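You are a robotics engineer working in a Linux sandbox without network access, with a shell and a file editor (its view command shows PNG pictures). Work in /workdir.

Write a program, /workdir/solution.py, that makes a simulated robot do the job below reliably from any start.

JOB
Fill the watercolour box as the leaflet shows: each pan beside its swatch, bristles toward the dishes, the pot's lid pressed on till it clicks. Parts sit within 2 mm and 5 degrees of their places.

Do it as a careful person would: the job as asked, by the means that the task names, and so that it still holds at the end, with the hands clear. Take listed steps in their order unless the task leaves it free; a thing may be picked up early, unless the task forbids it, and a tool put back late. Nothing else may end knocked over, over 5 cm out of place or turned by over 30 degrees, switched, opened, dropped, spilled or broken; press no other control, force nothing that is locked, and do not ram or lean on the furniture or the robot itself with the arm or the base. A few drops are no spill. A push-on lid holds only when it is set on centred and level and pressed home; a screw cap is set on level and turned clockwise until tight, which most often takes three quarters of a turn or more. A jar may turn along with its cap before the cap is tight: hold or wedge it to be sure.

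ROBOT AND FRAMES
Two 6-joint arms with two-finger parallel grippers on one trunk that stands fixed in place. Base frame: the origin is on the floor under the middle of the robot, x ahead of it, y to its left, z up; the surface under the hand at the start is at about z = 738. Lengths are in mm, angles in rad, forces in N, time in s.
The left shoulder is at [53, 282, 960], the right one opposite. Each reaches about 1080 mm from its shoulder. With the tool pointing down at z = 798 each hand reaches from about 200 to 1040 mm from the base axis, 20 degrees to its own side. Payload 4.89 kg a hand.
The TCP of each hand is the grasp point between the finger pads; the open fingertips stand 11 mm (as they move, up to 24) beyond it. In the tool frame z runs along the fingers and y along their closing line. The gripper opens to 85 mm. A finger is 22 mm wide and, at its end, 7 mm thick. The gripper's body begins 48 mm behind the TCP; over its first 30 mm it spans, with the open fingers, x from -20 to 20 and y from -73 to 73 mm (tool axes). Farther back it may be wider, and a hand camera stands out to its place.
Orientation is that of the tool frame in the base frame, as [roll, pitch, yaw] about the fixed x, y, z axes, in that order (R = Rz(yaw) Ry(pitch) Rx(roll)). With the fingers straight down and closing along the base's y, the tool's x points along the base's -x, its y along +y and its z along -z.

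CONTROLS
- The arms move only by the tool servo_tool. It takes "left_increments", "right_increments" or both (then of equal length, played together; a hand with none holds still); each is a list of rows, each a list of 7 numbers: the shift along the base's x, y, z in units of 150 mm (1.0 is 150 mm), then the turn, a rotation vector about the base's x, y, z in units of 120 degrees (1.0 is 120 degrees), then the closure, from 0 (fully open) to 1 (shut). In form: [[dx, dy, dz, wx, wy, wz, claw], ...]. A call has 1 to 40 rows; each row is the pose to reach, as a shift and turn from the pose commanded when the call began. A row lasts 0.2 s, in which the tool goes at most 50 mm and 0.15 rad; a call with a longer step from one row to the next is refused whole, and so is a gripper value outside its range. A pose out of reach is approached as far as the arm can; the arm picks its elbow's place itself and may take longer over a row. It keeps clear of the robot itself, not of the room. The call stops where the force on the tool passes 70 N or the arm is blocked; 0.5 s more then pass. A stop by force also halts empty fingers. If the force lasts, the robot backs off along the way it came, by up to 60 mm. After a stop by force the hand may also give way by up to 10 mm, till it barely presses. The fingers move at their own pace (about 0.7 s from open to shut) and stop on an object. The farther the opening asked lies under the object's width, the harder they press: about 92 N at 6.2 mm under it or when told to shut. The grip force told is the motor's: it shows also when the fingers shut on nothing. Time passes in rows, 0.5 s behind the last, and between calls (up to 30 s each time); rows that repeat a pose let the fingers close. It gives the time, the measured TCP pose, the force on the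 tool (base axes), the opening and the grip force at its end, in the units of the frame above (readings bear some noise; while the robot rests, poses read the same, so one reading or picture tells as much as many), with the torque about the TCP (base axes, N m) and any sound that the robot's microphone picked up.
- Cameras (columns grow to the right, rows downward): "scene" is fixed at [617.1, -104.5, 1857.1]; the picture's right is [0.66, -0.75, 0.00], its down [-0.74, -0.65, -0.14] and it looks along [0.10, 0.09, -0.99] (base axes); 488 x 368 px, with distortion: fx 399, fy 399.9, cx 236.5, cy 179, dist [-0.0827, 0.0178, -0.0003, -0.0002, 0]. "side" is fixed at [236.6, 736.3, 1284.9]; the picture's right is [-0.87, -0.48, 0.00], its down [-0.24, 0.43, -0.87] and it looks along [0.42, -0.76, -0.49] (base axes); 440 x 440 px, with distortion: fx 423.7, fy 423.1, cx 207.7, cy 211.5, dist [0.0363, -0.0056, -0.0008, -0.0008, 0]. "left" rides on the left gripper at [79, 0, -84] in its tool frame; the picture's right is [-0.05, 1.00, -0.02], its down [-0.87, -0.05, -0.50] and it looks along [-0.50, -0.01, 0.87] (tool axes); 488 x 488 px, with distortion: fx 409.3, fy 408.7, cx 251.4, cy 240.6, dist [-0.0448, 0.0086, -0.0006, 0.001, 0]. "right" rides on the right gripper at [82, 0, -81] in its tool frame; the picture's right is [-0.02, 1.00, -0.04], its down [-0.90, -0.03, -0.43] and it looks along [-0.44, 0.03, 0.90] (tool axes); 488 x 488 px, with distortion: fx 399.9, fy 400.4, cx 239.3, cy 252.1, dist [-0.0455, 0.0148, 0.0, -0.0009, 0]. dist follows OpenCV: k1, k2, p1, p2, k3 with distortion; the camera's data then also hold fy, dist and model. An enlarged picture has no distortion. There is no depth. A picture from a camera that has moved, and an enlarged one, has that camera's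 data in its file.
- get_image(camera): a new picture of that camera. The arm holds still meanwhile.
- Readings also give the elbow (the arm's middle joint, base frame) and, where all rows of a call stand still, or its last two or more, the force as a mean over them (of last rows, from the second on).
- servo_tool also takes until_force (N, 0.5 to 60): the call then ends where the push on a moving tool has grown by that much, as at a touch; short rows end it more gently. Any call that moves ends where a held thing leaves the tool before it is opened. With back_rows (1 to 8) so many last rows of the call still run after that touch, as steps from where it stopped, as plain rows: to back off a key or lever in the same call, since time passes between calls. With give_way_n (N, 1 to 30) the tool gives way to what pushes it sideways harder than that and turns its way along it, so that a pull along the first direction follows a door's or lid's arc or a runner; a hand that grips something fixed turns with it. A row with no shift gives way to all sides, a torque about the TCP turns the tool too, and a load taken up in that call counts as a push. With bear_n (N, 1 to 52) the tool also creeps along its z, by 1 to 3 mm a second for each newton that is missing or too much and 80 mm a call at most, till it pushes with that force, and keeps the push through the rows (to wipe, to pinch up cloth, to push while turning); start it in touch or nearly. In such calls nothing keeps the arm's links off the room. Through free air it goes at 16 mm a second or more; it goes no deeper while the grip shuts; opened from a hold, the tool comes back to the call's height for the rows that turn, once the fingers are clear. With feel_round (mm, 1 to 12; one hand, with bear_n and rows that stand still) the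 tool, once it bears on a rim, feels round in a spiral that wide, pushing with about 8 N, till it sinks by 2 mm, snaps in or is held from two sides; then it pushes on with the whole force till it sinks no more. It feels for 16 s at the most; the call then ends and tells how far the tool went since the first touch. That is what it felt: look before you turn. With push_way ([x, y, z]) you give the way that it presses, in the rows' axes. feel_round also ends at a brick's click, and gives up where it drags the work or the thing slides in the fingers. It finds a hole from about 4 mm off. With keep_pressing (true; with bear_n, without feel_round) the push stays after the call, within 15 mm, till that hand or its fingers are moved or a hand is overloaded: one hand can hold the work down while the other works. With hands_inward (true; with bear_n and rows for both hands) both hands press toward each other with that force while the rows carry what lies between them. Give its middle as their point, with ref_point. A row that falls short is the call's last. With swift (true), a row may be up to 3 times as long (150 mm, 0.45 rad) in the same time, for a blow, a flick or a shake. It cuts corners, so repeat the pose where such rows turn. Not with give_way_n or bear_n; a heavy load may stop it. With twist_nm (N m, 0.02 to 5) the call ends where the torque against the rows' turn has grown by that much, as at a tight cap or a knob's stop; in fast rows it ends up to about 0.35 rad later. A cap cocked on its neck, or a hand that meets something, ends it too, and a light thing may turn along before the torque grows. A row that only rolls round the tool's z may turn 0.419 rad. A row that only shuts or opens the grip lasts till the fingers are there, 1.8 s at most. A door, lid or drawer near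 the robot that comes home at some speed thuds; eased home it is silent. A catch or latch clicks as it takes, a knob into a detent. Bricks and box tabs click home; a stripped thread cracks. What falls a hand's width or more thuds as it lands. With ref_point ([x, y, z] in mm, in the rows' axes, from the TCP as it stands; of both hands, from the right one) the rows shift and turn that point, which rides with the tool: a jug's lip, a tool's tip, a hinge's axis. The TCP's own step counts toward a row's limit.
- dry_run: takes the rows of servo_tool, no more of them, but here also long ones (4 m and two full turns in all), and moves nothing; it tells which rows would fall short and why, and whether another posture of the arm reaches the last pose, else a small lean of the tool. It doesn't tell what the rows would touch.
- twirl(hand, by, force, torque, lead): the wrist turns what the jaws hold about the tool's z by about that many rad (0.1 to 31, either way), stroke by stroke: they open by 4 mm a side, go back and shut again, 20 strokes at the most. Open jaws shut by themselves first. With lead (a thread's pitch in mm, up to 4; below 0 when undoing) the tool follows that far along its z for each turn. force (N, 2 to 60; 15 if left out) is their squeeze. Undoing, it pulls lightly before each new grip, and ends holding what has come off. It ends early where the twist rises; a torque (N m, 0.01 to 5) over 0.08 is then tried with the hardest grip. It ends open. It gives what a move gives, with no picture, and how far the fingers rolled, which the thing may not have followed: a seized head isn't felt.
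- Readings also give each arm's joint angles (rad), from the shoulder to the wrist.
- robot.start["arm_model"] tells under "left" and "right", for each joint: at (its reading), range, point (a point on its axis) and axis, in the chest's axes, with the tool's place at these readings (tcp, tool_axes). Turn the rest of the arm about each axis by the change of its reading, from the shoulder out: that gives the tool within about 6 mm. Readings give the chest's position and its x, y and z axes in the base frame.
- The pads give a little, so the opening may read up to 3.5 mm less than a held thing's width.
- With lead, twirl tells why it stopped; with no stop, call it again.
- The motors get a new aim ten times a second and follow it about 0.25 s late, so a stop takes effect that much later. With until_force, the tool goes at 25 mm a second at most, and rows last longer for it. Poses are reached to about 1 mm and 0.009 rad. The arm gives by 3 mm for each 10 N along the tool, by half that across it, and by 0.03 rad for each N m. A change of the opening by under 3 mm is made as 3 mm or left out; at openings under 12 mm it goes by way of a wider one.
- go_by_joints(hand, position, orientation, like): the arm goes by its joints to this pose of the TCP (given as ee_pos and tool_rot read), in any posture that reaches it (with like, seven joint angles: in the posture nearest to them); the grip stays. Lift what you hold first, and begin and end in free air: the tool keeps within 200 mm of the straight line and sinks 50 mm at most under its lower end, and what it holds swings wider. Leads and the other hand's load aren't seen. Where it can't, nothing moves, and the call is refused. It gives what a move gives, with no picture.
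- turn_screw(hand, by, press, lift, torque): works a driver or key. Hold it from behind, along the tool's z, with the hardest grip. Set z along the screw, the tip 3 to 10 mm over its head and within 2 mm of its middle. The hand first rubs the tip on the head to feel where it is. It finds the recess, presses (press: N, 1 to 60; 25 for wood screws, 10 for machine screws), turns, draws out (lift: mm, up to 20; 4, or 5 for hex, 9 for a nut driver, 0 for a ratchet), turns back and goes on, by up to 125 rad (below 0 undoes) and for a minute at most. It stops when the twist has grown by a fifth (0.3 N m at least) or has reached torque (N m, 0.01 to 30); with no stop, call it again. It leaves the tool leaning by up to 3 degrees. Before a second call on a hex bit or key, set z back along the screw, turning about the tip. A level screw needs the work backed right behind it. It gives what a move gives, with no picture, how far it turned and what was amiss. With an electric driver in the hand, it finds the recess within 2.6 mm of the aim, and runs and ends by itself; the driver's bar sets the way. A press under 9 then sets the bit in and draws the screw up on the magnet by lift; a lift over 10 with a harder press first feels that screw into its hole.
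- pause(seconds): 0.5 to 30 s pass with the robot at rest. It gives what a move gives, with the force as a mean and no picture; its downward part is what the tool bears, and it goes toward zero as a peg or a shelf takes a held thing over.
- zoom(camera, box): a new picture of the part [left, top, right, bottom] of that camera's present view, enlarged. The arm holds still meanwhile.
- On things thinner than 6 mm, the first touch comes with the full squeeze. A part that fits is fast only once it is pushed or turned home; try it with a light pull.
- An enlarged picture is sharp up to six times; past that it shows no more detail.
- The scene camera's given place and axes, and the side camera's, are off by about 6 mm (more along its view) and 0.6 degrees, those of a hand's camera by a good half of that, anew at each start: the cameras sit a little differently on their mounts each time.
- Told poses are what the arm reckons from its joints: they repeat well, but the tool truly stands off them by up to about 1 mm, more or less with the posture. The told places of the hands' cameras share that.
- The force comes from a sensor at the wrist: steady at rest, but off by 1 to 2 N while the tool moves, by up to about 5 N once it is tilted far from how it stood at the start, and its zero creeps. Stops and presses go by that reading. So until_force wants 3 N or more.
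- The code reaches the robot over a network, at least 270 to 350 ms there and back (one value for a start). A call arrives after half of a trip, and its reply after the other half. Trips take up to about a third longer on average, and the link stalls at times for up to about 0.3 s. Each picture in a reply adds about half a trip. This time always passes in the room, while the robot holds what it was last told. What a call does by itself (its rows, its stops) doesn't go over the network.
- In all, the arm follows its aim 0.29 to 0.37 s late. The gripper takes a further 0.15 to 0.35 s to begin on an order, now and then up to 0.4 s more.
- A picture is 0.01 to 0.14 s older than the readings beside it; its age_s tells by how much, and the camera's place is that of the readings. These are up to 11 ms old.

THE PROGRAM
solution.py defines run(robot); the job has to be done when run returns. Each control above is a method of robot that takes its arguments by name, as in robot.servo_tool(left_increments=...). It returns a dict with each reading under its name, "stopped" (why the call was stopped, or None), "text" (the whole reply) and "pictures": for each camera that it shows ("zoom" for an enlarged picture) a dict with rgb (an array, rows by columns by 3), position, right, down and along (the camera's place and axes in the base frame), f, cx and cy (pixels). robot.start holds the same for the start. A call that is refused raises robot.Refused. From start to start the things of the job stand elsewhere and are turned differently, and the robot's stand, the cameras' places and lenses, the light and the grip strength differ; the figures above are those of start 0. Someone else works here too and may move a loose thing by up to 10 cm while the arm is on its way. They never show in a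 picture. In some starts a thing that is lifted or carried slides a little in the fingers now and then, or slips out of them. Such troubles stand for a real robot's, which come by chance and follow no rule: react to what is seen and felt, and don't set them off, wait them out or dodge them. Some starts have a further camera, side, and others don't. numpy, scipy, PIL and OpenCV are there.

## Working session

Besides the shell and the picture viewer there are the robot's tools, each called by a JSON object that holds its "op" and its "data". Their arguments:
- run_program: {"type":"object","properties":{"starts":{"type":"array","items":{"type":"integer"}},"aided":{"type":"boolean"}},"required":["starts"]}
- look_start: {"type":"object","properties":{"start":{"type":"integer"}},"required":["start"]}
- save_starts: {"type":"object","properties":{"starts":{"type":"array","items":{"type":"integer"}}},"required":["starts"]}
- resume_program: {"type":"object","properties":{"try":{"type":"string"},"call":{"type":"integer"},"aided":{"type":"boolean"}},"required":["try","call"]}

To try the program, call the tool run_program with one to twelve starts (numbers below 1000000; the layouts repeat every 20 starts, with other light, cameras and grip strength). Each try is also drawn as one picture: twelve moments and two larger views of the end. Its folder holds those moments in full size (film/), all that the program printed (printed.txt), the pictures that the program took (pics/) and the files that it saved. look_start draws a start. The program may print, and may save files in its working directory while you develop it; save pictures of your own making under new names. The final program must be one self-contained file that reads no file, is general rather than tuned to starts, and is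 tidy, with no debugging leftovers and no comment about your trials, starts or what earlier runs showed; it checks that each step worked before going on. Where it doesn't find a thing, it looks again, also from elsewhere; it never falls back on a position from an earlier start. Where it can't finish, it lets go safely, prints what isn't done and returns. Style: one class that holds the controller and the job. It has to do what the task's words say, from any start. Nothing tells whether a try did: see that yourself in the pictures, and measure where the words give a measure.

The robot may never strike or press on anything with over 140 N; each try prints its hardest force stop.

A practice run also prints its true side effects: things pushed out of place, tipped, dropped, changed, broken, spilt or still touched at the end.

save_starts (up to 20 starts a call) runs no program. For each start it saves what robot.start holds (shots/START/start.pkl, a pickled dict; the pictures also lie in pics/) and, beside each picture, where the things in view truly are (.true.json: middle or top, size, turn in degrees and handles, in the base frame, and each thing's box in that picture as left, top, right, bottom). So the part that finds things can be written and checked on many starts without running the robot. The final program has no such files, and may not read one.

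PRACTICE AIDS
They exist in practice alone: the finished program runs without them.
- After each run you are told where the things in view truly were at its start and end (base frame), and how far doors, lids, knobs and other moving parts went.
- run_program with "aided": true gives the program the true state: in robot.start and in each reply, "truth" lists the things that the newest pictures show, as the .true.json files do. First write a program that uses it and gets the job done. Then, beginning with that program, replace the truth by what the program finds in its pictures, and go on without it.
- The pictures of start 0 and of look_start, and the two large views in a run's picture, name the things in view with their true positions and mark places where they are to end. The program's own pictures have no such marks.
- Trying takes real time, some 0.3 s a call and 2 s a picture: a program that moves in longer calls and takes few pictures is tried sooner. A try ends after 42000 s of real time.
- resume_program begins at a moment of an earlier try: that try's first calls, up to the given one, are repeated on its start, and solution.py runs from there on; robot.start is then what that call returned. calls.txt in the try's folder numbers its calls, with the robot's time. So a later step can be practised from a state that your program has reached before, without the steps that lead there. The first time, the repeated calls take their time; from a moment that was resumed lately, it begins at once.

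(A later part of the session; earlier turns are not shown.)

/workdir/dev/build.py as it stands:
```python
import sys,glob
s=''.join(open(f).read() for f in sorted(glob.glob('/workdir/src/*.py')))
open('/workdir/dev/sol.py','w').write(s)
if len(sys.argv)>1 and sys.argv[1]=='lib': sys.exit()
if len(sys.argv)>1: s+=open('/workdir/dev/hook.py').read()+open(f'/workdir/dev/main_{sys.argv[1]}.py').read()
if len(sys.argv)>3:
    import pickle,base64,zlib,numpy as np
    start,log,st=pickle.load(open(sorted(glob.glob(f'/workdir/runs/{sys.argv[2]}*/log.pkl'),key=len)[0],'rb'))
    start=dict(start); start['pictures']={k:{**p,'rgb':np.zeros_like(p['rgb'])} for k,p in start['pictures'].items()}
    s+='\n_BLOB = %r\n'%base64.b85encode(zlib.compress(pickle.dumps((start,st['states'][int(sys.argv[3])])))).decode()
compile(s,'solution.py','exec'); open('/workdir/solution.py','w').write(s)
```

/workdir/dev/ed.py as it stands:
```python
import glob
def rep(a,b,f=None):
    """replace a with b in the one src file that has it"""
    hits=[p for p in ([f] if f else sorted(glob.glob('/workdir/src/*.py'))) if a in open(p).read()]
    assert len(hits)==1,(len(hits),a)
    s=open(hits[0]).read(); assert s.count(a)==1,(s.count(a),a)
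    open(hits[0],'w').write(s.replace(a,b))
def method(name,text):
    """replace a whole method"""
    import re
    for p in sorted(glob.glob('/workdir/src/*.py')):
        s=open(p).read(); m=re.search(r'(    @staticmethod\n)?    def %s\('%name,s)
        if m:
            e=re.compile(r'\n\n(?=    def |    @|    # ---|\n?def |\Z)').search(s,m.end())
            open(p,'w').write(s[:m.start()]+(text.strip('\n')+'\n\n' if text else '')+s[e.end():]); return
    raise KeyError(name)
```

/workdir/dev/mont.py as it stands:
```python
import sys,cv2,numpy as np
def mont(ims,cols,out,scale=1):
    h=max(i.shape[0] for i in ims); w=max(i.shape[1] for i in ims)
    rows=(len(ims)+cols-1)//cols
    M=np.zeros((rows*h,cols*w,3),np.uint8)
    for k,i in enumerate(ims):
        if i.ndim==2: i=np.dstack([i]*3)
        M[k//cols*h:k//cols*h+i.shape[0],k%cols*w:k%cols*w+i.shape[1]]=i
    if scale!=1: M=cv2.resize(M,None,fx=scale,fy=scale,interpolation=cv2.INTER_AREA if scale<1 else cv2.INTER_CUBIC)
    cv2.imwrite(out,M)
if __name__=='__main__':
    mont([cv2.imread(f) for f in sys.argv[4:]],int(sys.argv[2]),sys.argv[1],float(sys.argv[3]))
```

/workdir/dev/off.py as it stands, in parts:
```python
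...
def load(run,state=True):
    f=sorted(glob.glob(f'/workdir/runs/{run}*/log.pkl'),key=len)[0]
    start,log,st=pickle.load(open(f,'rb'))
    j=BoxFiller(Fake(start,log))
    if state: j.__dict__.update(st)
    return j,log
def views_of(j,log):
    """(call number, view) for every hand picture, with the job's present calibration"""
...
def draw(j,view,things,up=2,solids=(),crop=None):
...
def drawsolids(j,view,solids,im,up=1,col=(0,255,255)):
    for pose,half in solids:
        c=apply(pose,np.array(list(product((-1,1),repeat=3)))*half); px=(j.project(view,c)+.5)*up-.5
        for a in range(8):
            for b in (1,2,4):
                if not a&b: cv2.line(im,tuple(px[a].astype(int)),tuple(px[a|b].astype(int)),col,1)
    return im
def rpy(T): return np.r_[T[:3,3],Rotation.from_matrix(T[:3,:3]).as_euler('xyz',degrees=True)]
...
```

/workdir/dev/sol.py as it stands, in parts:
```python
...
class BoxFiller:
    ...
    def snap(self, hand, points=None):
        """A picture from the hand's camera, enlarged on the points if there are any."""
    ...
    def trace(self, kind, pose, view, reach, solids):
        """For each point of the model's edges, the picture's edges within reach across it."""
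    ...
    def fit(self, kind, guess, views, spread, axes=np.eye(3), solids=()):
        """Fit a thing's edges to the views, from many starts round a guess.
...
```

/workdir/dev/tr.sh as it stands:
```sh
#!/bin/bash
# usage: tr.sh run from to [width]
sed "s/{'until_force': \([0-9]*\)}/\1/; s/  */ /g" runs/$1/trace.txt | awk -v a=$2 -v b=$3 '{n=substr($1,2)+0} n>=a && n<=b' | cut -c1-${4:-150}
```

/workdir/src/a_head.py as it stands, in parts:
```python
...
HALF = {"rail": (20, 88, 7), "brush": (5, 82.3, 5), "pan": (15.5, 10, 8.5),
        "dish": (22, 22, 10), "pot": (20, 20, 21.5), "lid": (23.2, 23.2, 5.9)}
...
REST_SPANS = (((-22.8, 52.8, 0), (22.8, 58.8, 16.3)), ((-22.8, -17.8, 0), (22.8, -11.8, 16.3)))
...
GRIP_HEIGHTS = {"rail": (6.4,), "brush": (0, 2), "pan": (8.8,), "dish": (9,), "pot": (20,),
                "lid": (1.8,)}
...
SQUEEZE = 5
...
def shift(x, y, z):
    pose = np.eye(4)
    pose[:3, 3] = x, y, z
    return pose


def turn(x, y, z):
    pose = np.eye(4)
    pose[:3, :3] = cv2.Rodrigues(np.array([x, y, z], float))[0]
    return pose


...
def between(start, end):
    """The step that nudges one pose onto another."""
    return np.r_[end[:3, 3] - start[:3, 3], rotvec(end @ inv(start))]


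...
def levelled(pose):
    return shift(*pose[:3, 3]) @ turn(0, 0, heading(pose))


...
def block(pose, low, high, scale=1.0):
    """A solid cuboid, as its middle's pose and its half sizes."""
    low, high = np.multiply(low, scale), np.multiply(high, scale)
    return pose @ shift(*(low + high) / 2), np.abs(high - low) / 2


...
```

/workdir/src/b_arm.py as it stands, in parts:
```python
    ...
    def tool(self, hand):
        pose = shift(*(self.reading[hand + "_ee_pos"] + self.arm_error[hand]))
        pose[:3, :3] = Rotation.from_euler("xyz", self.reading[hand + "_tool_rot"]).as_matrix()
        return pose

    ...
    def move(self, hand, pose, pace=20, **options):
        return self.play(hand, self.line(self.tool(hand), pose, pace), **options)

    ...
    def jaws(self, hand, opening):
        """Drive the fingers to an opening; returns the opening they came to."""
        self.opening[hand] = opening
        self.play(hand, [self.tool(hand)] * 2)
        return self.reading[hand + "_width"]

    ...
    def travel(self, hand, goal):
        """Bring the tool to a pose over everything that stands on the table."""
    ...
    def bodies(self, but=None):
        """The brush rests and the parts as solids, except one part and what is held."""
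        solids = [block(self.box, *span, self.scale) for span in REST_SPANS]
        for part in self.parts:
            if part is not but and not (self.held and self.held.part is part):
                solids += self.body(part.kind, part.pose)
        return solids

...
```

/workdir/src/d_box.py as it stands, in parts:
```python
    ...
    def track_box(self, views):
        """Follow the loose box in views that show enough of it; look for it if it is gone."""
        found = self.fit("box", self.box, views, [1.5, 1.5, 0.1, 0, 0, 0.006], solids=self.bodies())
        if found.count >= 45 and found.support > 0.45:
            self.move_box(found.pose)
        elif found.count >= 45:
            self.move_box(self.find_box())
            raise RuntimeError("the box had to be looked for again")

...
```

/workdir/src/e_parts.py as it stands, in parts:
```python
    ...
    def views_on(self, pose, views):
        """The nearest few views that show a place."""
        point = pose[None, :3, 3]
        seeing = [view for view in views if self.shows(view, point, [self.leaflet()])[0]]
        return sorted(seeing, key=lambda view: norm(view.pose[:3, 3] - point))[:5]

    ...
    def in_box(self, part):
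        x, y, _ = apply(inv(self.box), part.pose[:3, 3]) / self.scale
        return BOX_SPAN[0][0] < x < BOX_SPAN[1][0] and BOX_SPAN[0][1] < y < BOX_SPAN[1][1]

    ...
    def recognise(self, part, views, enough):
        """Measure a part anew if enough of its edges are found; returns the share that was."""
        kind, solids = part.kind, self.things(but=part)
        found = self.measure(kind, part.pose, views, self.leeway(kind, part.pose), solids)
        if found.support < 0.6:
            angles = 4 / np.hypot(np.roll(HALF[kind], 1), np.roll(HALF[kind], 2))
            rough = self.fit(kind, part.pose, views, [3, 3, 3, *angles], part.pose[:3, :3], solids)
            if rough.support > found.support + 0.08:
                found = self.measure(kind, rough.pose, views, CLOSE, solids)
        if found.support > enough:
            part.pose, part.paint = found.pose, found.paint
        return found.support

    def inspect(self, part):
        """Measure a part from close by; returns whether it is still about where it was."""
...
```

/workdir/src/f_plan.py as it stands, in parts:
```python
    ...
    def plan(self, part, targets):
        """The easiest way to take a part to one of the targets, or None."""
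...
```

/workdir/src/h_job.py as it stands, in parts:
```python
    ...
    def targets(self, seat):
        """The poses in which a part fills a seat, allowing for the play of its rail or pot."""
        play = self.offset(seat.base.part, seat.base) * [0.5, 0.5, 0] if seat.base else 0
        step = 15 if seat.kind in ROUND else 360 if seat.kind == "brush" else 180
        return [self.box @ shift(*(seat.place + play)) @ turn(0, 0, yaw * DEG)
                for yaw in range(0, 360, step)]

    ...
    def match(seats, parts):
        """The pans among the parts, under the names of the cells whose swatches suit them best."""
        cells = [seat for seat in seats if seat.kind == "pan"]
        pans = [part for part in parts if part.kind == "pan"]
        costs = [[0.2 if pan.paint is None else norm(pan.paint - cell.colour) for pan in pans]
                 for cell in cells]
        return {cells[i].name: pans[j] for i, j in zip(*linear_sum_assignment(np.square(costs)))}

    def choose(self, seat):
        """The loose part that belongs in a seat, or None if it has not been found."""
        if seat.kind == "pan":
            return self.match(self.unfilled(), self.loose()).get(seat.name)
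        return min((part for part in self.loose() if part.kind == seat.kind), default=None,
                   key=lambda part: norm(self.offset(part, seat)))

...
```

```bash
cd /workdir && cat > /tmp/a.py <<'EOF'
import sys; sys.path.insert(0,'dev')
from off import *
ims=[]
for run in ('012_start5','012_start10'):
    j,log=load(run); V=views_of(j,log)
    B=[('brush',p.pose) for p in j.parts if p.kind=='brush']
    ims+=[draw(j,v,B,1) for v in (V[-4],V[-2])]
    for p in j.parts:
        if p.kind=='brush':
            print(rpy(p.pose), j.recognise(p,j.views_on(p.pose,V[-6:]),.4), rpy(p.pose))
j,log=load('012_start5'); V={v.call:v for v in views_of(j,log)}; print([c for c in V if 180<c<216])
k=[c for c in V if 180<c<216]
ims+=[V[c].rgb[...,::-1] for c in k if V[c].zoom][:0]
mont(ims,4,'v/a.png')
EOF
python /tmp/a.py; dev/tr.sh 012_start5 186 200
```

```text
[809.88 -20.72 771.69  -0.22  -0.05  -5.  ] 0.6387468576431274 [809.88 -20.69 771.69  -0.29  -0.03  -5.03]
[786.11 -20.1  770.99   0.47   0.04  -4.5 ] 0.6591076254844666 [789.33  20.98 771.44   0.12  -0.04 175.32]
[770.47  33.46 772.42  -0.08   0.22   3.23] 0.6458854675292969 [770.47  33.47 772.41  -0.11   0.23   3.22]
[793.61  35.51 772.53  -0.    -0.08   3.13] 0.6334776878356934 [793.61  35.51 772.54  -0.    -0.07   3.13]
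[181, 183, 185, 187, 189, 195, 203, 205, 207, 209, 211, 213, 215]
#187 t=359 fit inspect brush 2 sup 0.77 n 272 moved [-0.1 0.2 0.4 -0.4 0. 0.1]
#187 t=359 inspect True brush [790.3 225.9 754. 1.3 0. 175.3] None
#187 t=359 pick left cost 3.3 w 9.9 open 15.9 [ 787.6 192.8 775.4 -180. -1.3 -94.7] -> [812.4 12.5 792.8 180. 0. 85.5]
#189 t=364 fit pick brush 1 sup 0.75 n 136 moved [ 0.2 0.6 -0. -0.1 0. -0. ]
#190 t=368 move left 7 free left [ 0.9 -0. -0.1] F [0.1, -0.5, 1.3] []
#191 t=369 settle [ 0.2 0. -0.1 0.1 -0.2 0.3]
#192 t=370 jaws left 4.9 -> 9.6 40.6 F [-0.1, -0.5, 0.5]
#195 t=379 fit check_load brush 1 sup 0.73 n 46 moved [-0.1 -0.1 -0. -0.1 0. 0. ]
#195 t=379 fit check_load brush 1 sup 0.87 n 50 moved [-0.2 -0.3 -1.6 0.7 -0. -0.1]
#195 t=379 fit track_box box 1 sup 0.78 n 109 moved [-0.4 0. -0.1 0. 0. 0.1]
#196 t=381 move left 7 free left [ 0.5 -0.3 0.4] F [-0.7, -0.4, -0.5] []
#198 t=384 settle [-0. 0.2 0.8 0.1 -0.1 0. ]
#199 t=387 move left 8 stopped left [-0.4 -0.1 -4.4] F [-0.5, -0.7, 1.5] []
#200 t=389 jaws left 18.9 -> 18.8 0.6 F [0.1, -0.2, 0.7]
```

View /workdir/v/a.png

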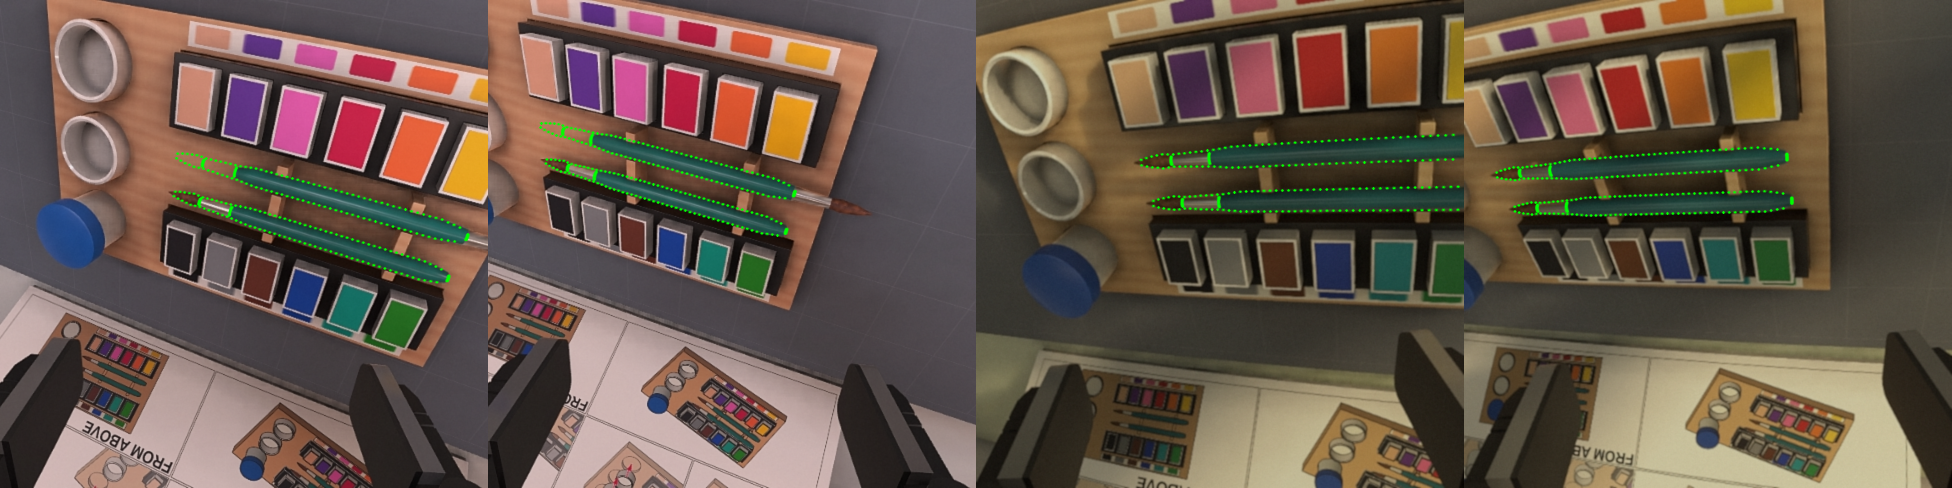

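```bash
cd /workdir && cat > dev/main_e3.py <<'EOF'
def _main(j):
    s=j.seats['far brush']; p=j.choose(s); j.inspect(p)
    GRIP_HEIGHTS['brush']=(-2,1)
    pl=j.plan(p,j.targets(s)); h=pl.hand; P=pl.take.pose
    j.opening[h]=pl.take.opening; j.travel(h,P@shift(0,0,-34)); j.snap(h)
    for z in (-8,-3,0): j.move(h,P@shift(0,0,z),3.5,until_force=7); j.snap(h)
    j.jaws(h,pl.width-SQUEEZE); j.snap(h)
    for z in (4,8,12): j.move(h,shift(0,0,z)@j.tool(h),7); j.snap(h)
EOF
python dev/build.py e3 012_start1 165
```

```text
(no output)
```

{"op": "resume_program", "data": {"try": "012_start1", "call": 165}}

```text
start 1: the program ran to its end; ended at 368 s after 21 calls; force stops 0; side effects: paintbox brush1 is still touched; picture: runs/013_start1/film.png
truly, at the start (base frame, mm): pan rail middle [952.0, 240.0, 753.0], turned -110.0 degrees; pan rail middle [838.0, 187.0, 753.0], turned 77.0 degrees; blue paint pan middle [801.0, -310.0, 754.0], turned 134.0 degrees; red paint pan middle [656.0, -227.0, 754.0], turned -39.0 degrees; black paint pan middle [718.0, -423.0, 754.0], turned -48.0 degrees; beige paint pan middle [709.0, -522.0, 744.0], turned 105.0 degrees; yellow paint pan middle [680.0, -317.0, 754.0], turned 118.0 degrees; teal paint pan middle [654.0, -385.0, 754.0], turned -16.0 degrees; pink paint pan middle [852.0, -418.0, 754.0], turned -83.0 degrees; brown paint pan middle [740.0, -455.0, 754.0], turned 42.0 degrees; green paint pan middle [754.0, -270.0, 754.0], turned 149.0 degrees; grey paint pan middle [741.0, -336.0, 754.0], turned 89.0 degrees; orange paint pan middle [819.0, -471.0, 754.0], turned -16.0 degrees; purple paint pan middle [801.0, -364.0, 754.0], turned 19.0 degrees; paint dish middle [881.0, -318.0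, 756.0], turned -8.0 degrees; paint dish middle [916.0, -418.0, 756.0], turned -175.0 degrees
truly, at the end (base frame, mm): pan rail middle [744.0, -61.0, 766.0], turned 88.0 degrees; pan rail middle [836.0, -63.0, 766.0], turned -92.0 degrees; blue paint pan middle [801.0, -310.0, 754.0], turned 134.0 degrees; red paint pan middle [656.0, -227.0, 754.0], turned -39.0 degrees; black paint pan middle [718.0, -423.0, 754.0], turned -48.0 degrees; beige paint pan middle [709.0, -522.0, 744.0], turned 105.0 degrees; yellow paint pan middle [680.0, -317.0, 754.0], turned 118.0 degrees; teal paint pan middle [654.0, -385.0, 754.0], turned -16.0 degrees; pink paint pan middle [852.0, -418.0, 754.0], turned -83.0 degrees; brown paint pan middle [740.0, -455.0, 754.0], turned 42.0 degrees; green paint pan middle [754.0, -270.0, 754.0], turned 149.0 degrees; grey paint pan middle [741.0, -336.0, 754.0], turned 89.0 degrees; orange paint pan middle [819.0, -471.0, 754.0], turned -16.0 degrees; purple paint pan middle [801.0, -364.0, 754.0], turned 19.0 degrees; paint dish middle [881.0, -318.0, 756.0], turned -8.0 degrees; paint dish middle [916.0, -418.0, 756.0], turned -175.0 degrees
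cpu 1 calls 21 t 367.1
```

```bash
cd /workdir && cat > /tmp/a.py <<'EOF'
import sys; sys.path.insert(0,'dev')
from off import *
j,log=load('013'); V=views_of(j,log)
ims=[v.rgb[:,90:430,::-1] for v in V[2:]]
p=j.choose(j.seats['far brush']); F=levelled(p.pose)@turn(0,0,np.pi)@shift(-12*j.scale,0,-14*j.scale)
ims+=[cv2.resize(drawsolids(j,v,[block(F,(s[0][0],s[0][1],2),s[1],j.scale) for s in REST_SPANS],draw(j,v,[('brush',p.pose)],3),3,(0,0,255)),None,fx=.5,fy=.5,interpolation=cv2.INTER_AREA)[120:608,290:630] for v in V[:2]]
mont(ims,5,'v/a.png')
EOF
python /tmp/a.py
```

```text
(no output)
```

View /workdir/v/a.png

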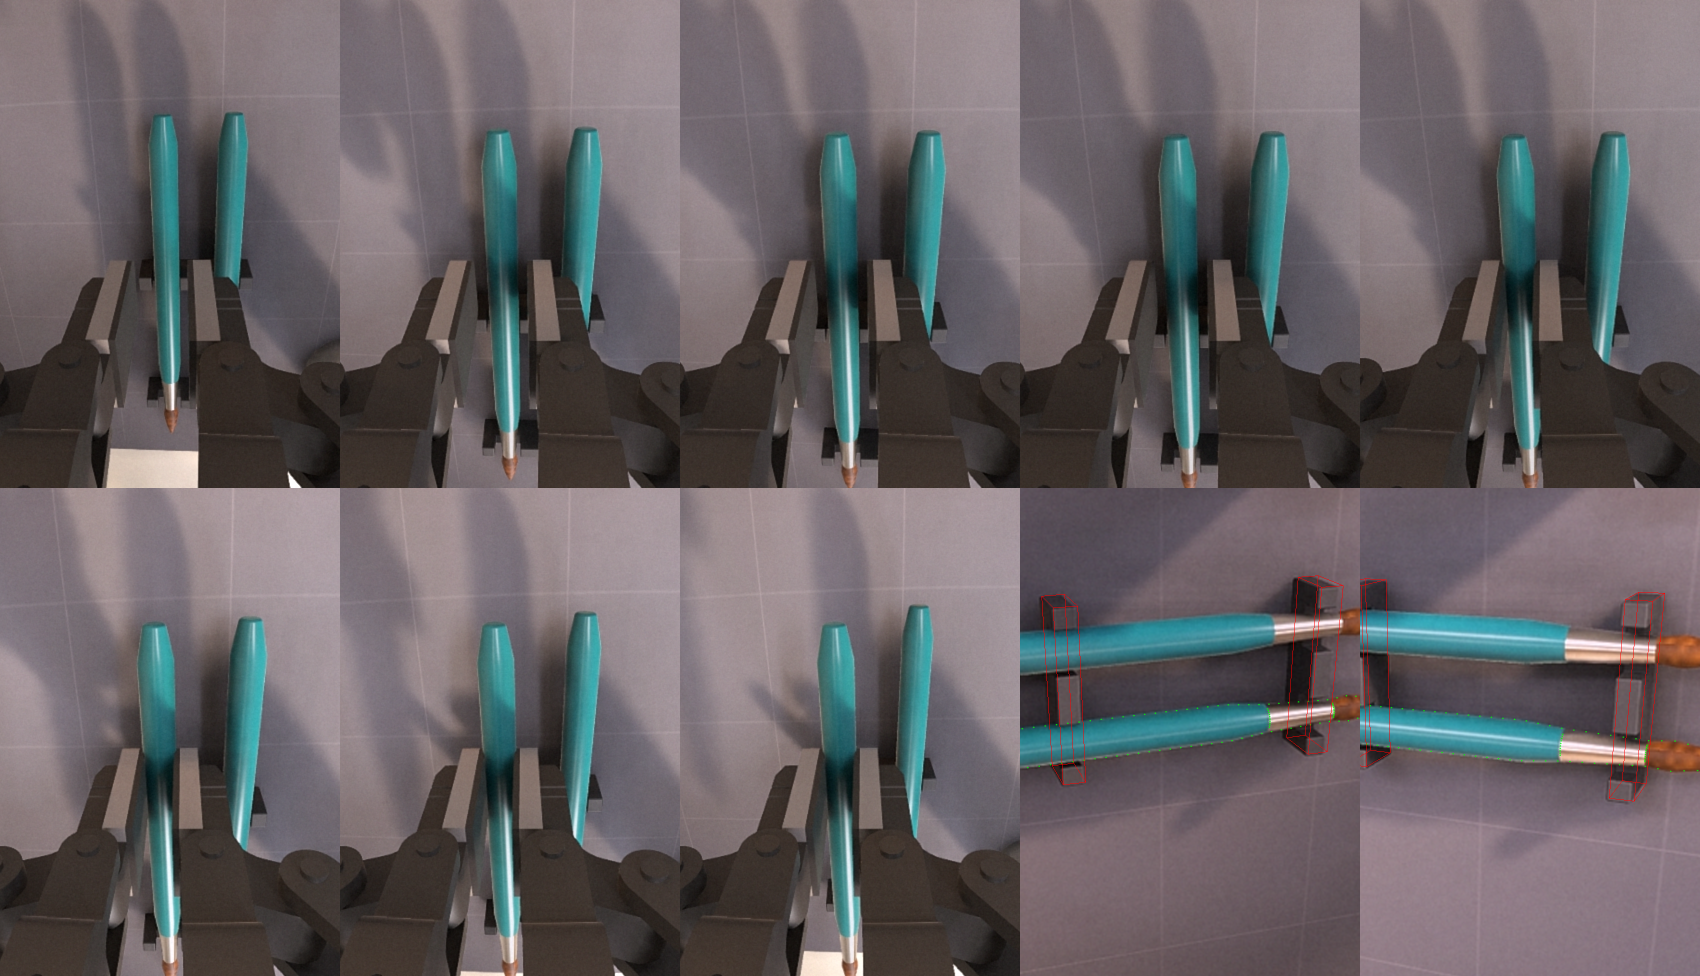

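```bash
cd /workdir && cat > /tmp/a.py <<'EOF'
import sys,re; sys.path.insert(0,'dev')
from off import *
for run,c in (('012_start1',184),('012_start5',205)):
    j,log=load(run); st=j.states; j.__dict__.update(st[c]); V={v.call:v for v in views_of(j,log)}
    p=[p for p in j.parts if p.kind=='brush' and not j.in_box(p)][0]
    print(rpy(p.pose), j.recognise(p,[V[c+2],V[c+4]],.58), rpy(p.pose))
for run in ('012_start5','012_start10'):
    j,log=load(run); st=j.states; V={v.call:v for v in views_of(j,log)}
    for l in open(f'runs/{run}/trace.txt'):
        m=re.match(r'#(\d+) .*track_box box (\d)',l)
        if not m or int(m[1])>330: continue
        c,n=int(m[1]),int(m[2]); j.__dict__.update(st[max(k for k in st if k<c)])
        vs=[V[k] for k in sorted(V) if k<=c][-n:]
        a=j.fit('box',j.box,vs,[1.5,1.5,.1,0,0,.006],solids=j.bodies()); b=j.fit('box',j.box,vs,[1.5,1.5,.8,0,0,.006],solids=j.bodies())
        print(c,vs[0].hand[0],n,'yaw %4.0f'%rpy(vs[-1].tool)[5],'%.2f'%a.support,between(j.box,a.pose)[:3].round(1),'%.2f'%b.support,between(j.box,b.pose)[:3].round(1))
EOF
python /tmp/a.py
```

```text
[746.55 177.8  758.72   1.21  -0.01 178.65] 0.8121442794799805 [747.58 177.52 761.21  -4.41  -3.85 174.32]
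[768.73 239.69 753.46   1.02   0.02 175.24] 0.3329492509365082 [768.73 239.69 753.46   1.02   0.02 175.24]
130 l 1 yaw   85 0.73 [-0.2  0.  -0. ] 0.75 [-0.1 -0.  -0.4]
141 l 2 yaw  179 0.83 [-0.4 -0.9 -0. ] 0.83 [-0.4 -0.9 -0.1]
172 l 1 yaw   85 0.49 [-0.4 -0.6 -0. ] 0.49 [-0.4 -0.6 -0. ]
183 l 2 yaw  179 0.70 [-0.5 -0.3 -0.1] 0.70 [-0.5 -0.2 -0.2]
195 l 1 yaw   86 0.78 [-0.4  0.  -0.1] 0.85 [-0.3 -0.  -0.4]
205 l 2 yaw  179 0.70 [0.5 0.1 0. ] 0.71 [0.5 0.1 0. ]
236 l 1 yaw   86 0.82 [-0.5 -0.2 -0.1] 0.83 [-0.5 -0.2 -0.2]
244 l 2 yaw  179 0.76 [ 0.4  0.  -0.1] 0.77 [ 0.4  0.  -0.2]
246 l 3 yaw -120 0.76 [ 0.4  0.1 -0.1] 0.76 [ 0.5  0.1 -0.2]
253 l 1 yaw   85 0.82 [ 0.   0.1 -0.1] 0.84 [ 0.   0.1 -0.3]
263 l 2 yaw  179 0.77 [ 0.4  0.2 -0. ] 0.77 [ 0.4  0.2 -0. ]
265 l 3 yaw -120 0.78 [ 0.4  0.2 -0. ] 0.78 [ 0.4  0.2 -0. ]
277 r 1 yaw  175 0.69 [-0.3 -0.2 -0. ] 0.69 [-0.1 -0.2 -0.1]
285 r 2 yaw -178 0.81 [0.5 0.3 0. ] 0.81 [0.5 0.3 0.1]
319 r 1 yaw  175 0.69 [-0.5 -0.4  0. ] 0.69 [-0.5 -0.4  0. ]
327 r 2 yaw -178 0.66 [ 0.4  0.3 -0. ] 0.70 [ 0.6  0.4 -0.7]
132 l 1 yaw   94 0.79 [-0. -0. -0.] 0.82 [ 0.1 -0.1 -0.4]
143 l 2 yaw  179 0.80 [ 0.3 -0.4 -0. ] 0.80 [ 0.3 -0.4 -0. ]
154 l 1 yaw   94 0.60 [-0.2 -0.2 -0. ] 0.60 [-0.2 -0.2 -0. ]
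165 l 2 yaw  179 0.85 [-0.2 -0.9 -0.1] 0.84 [-0.2 -0.8 -0.2]
176 l 1 yaw   94 0.85 [-0.1  0.2 -0. ] 0.86 [-0.   0.2 -0.1]
184 l 2 yaw  179 0.88 [ 0.2 -0.1  0. ] 0.89 [ 0.1 -0.1  0.1]
192 l 1 yaw   93 0.88 [ 0.3 -0.1  0. ] 0.88 [ 0.3 -0.   0. ]
202 l 2 yaw  179 0.87 [ 0.2 -0.1 -0.1] 0.87 [ 0.2 -0.  -0.2]
213 l 1 yaw   93 0.79 [0.2 0.  0. ] 0.78 [0.2 0.  0.1]
224 l 2 yaw  179 0.87 [-0.1 -0.1 -0.1] 0.86 [-0.1 -0.1 -0.1]
236 r 1 yaw -177 0.60 [-0.3  0.   0. ] 0.60 [-0.4 -0.1  0.1]
243 r 1 yaw -177 0.57 [-0.3  0.2  0. ] 0.56 [-0.4  0.   0.1]
247 r 1 yaw -177 0.62 [-0.3 -0.   0. ] 0.62 [-0.4 -0.   0. ]
252 r 1 yaw -177 0.56 [-0.4  0.1 -0. ] 0.56 [-0.4  0.1 -0.1]
262 r 2 yaw -178 0.72 [ 0.4 -0.2  0. ] 0.71 [ 0.4 -0.3  0.2]
273 r 1 yaw -177 0.57 [-0.6  0.3 -0. ] 0.57 [-0.5  0.3 -0.1]
282 l 2 yaw  180 0.83 [-0.1  0.6 -0.1] 0.85 [ 0.   0.6 -0.4]
294 r 1 yaw  -87 0.80 [-0.1 -0.2 -0. ] 0.82 [-0.1 -0.1 -0.4]
302 r 2 yaw -178 0.72 [ 0.1 -0.1 -0. ] 0.73 [ 0.1 -0.  -0.1]
313 r 1 yaw  -87 0.80 [ 0.2  0.1 -0. ] 0.81 [ 0.3  0.2 -0.3]
321 r 2 yaw -178 0.73 [-0.1 -0.2 -0. ] 0.73 [-0.  -0.2 -0.1]
```

```bash
cd /workdir && cat > /tmp/e.py <<'EOF'
import sys; sys.path.insert(0,'/workdir/dev')
from ed import *
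rep('[1.5, 1.5, 0.1, 0, 0, 0.006]','[1.5, 1.5, 0.5, 0, 0, 0.006]')
rep('angles = 4 / np.hypot(np.roll(HALF[kind], 1), np.roll(HALF[kind], 2))','angles = np.minimum(0.25, 7 / np.hypot(np.roll(HALF[kind], 1), np.roll(HALF[kind], 2)))')
EOF
python /tmp/e.py; sed -i '/^for run in (.012_start5.,.012_start10.)/,$d' /tmp/a.py; python /tmp/a.py
python dev/build.py full
```

```text
[746.55 177.8  758.72   1.21  -0.01 178.65] 0.8119112849235535 [747.58 177.52 761.23  -4.42  -2.22 174.2 ]
[768.73 239.69 753.46   1.02   0.02 175.24] 0.3329492509365082 [768.73 239.69 753.46   1.02   0.02 175.24]
```

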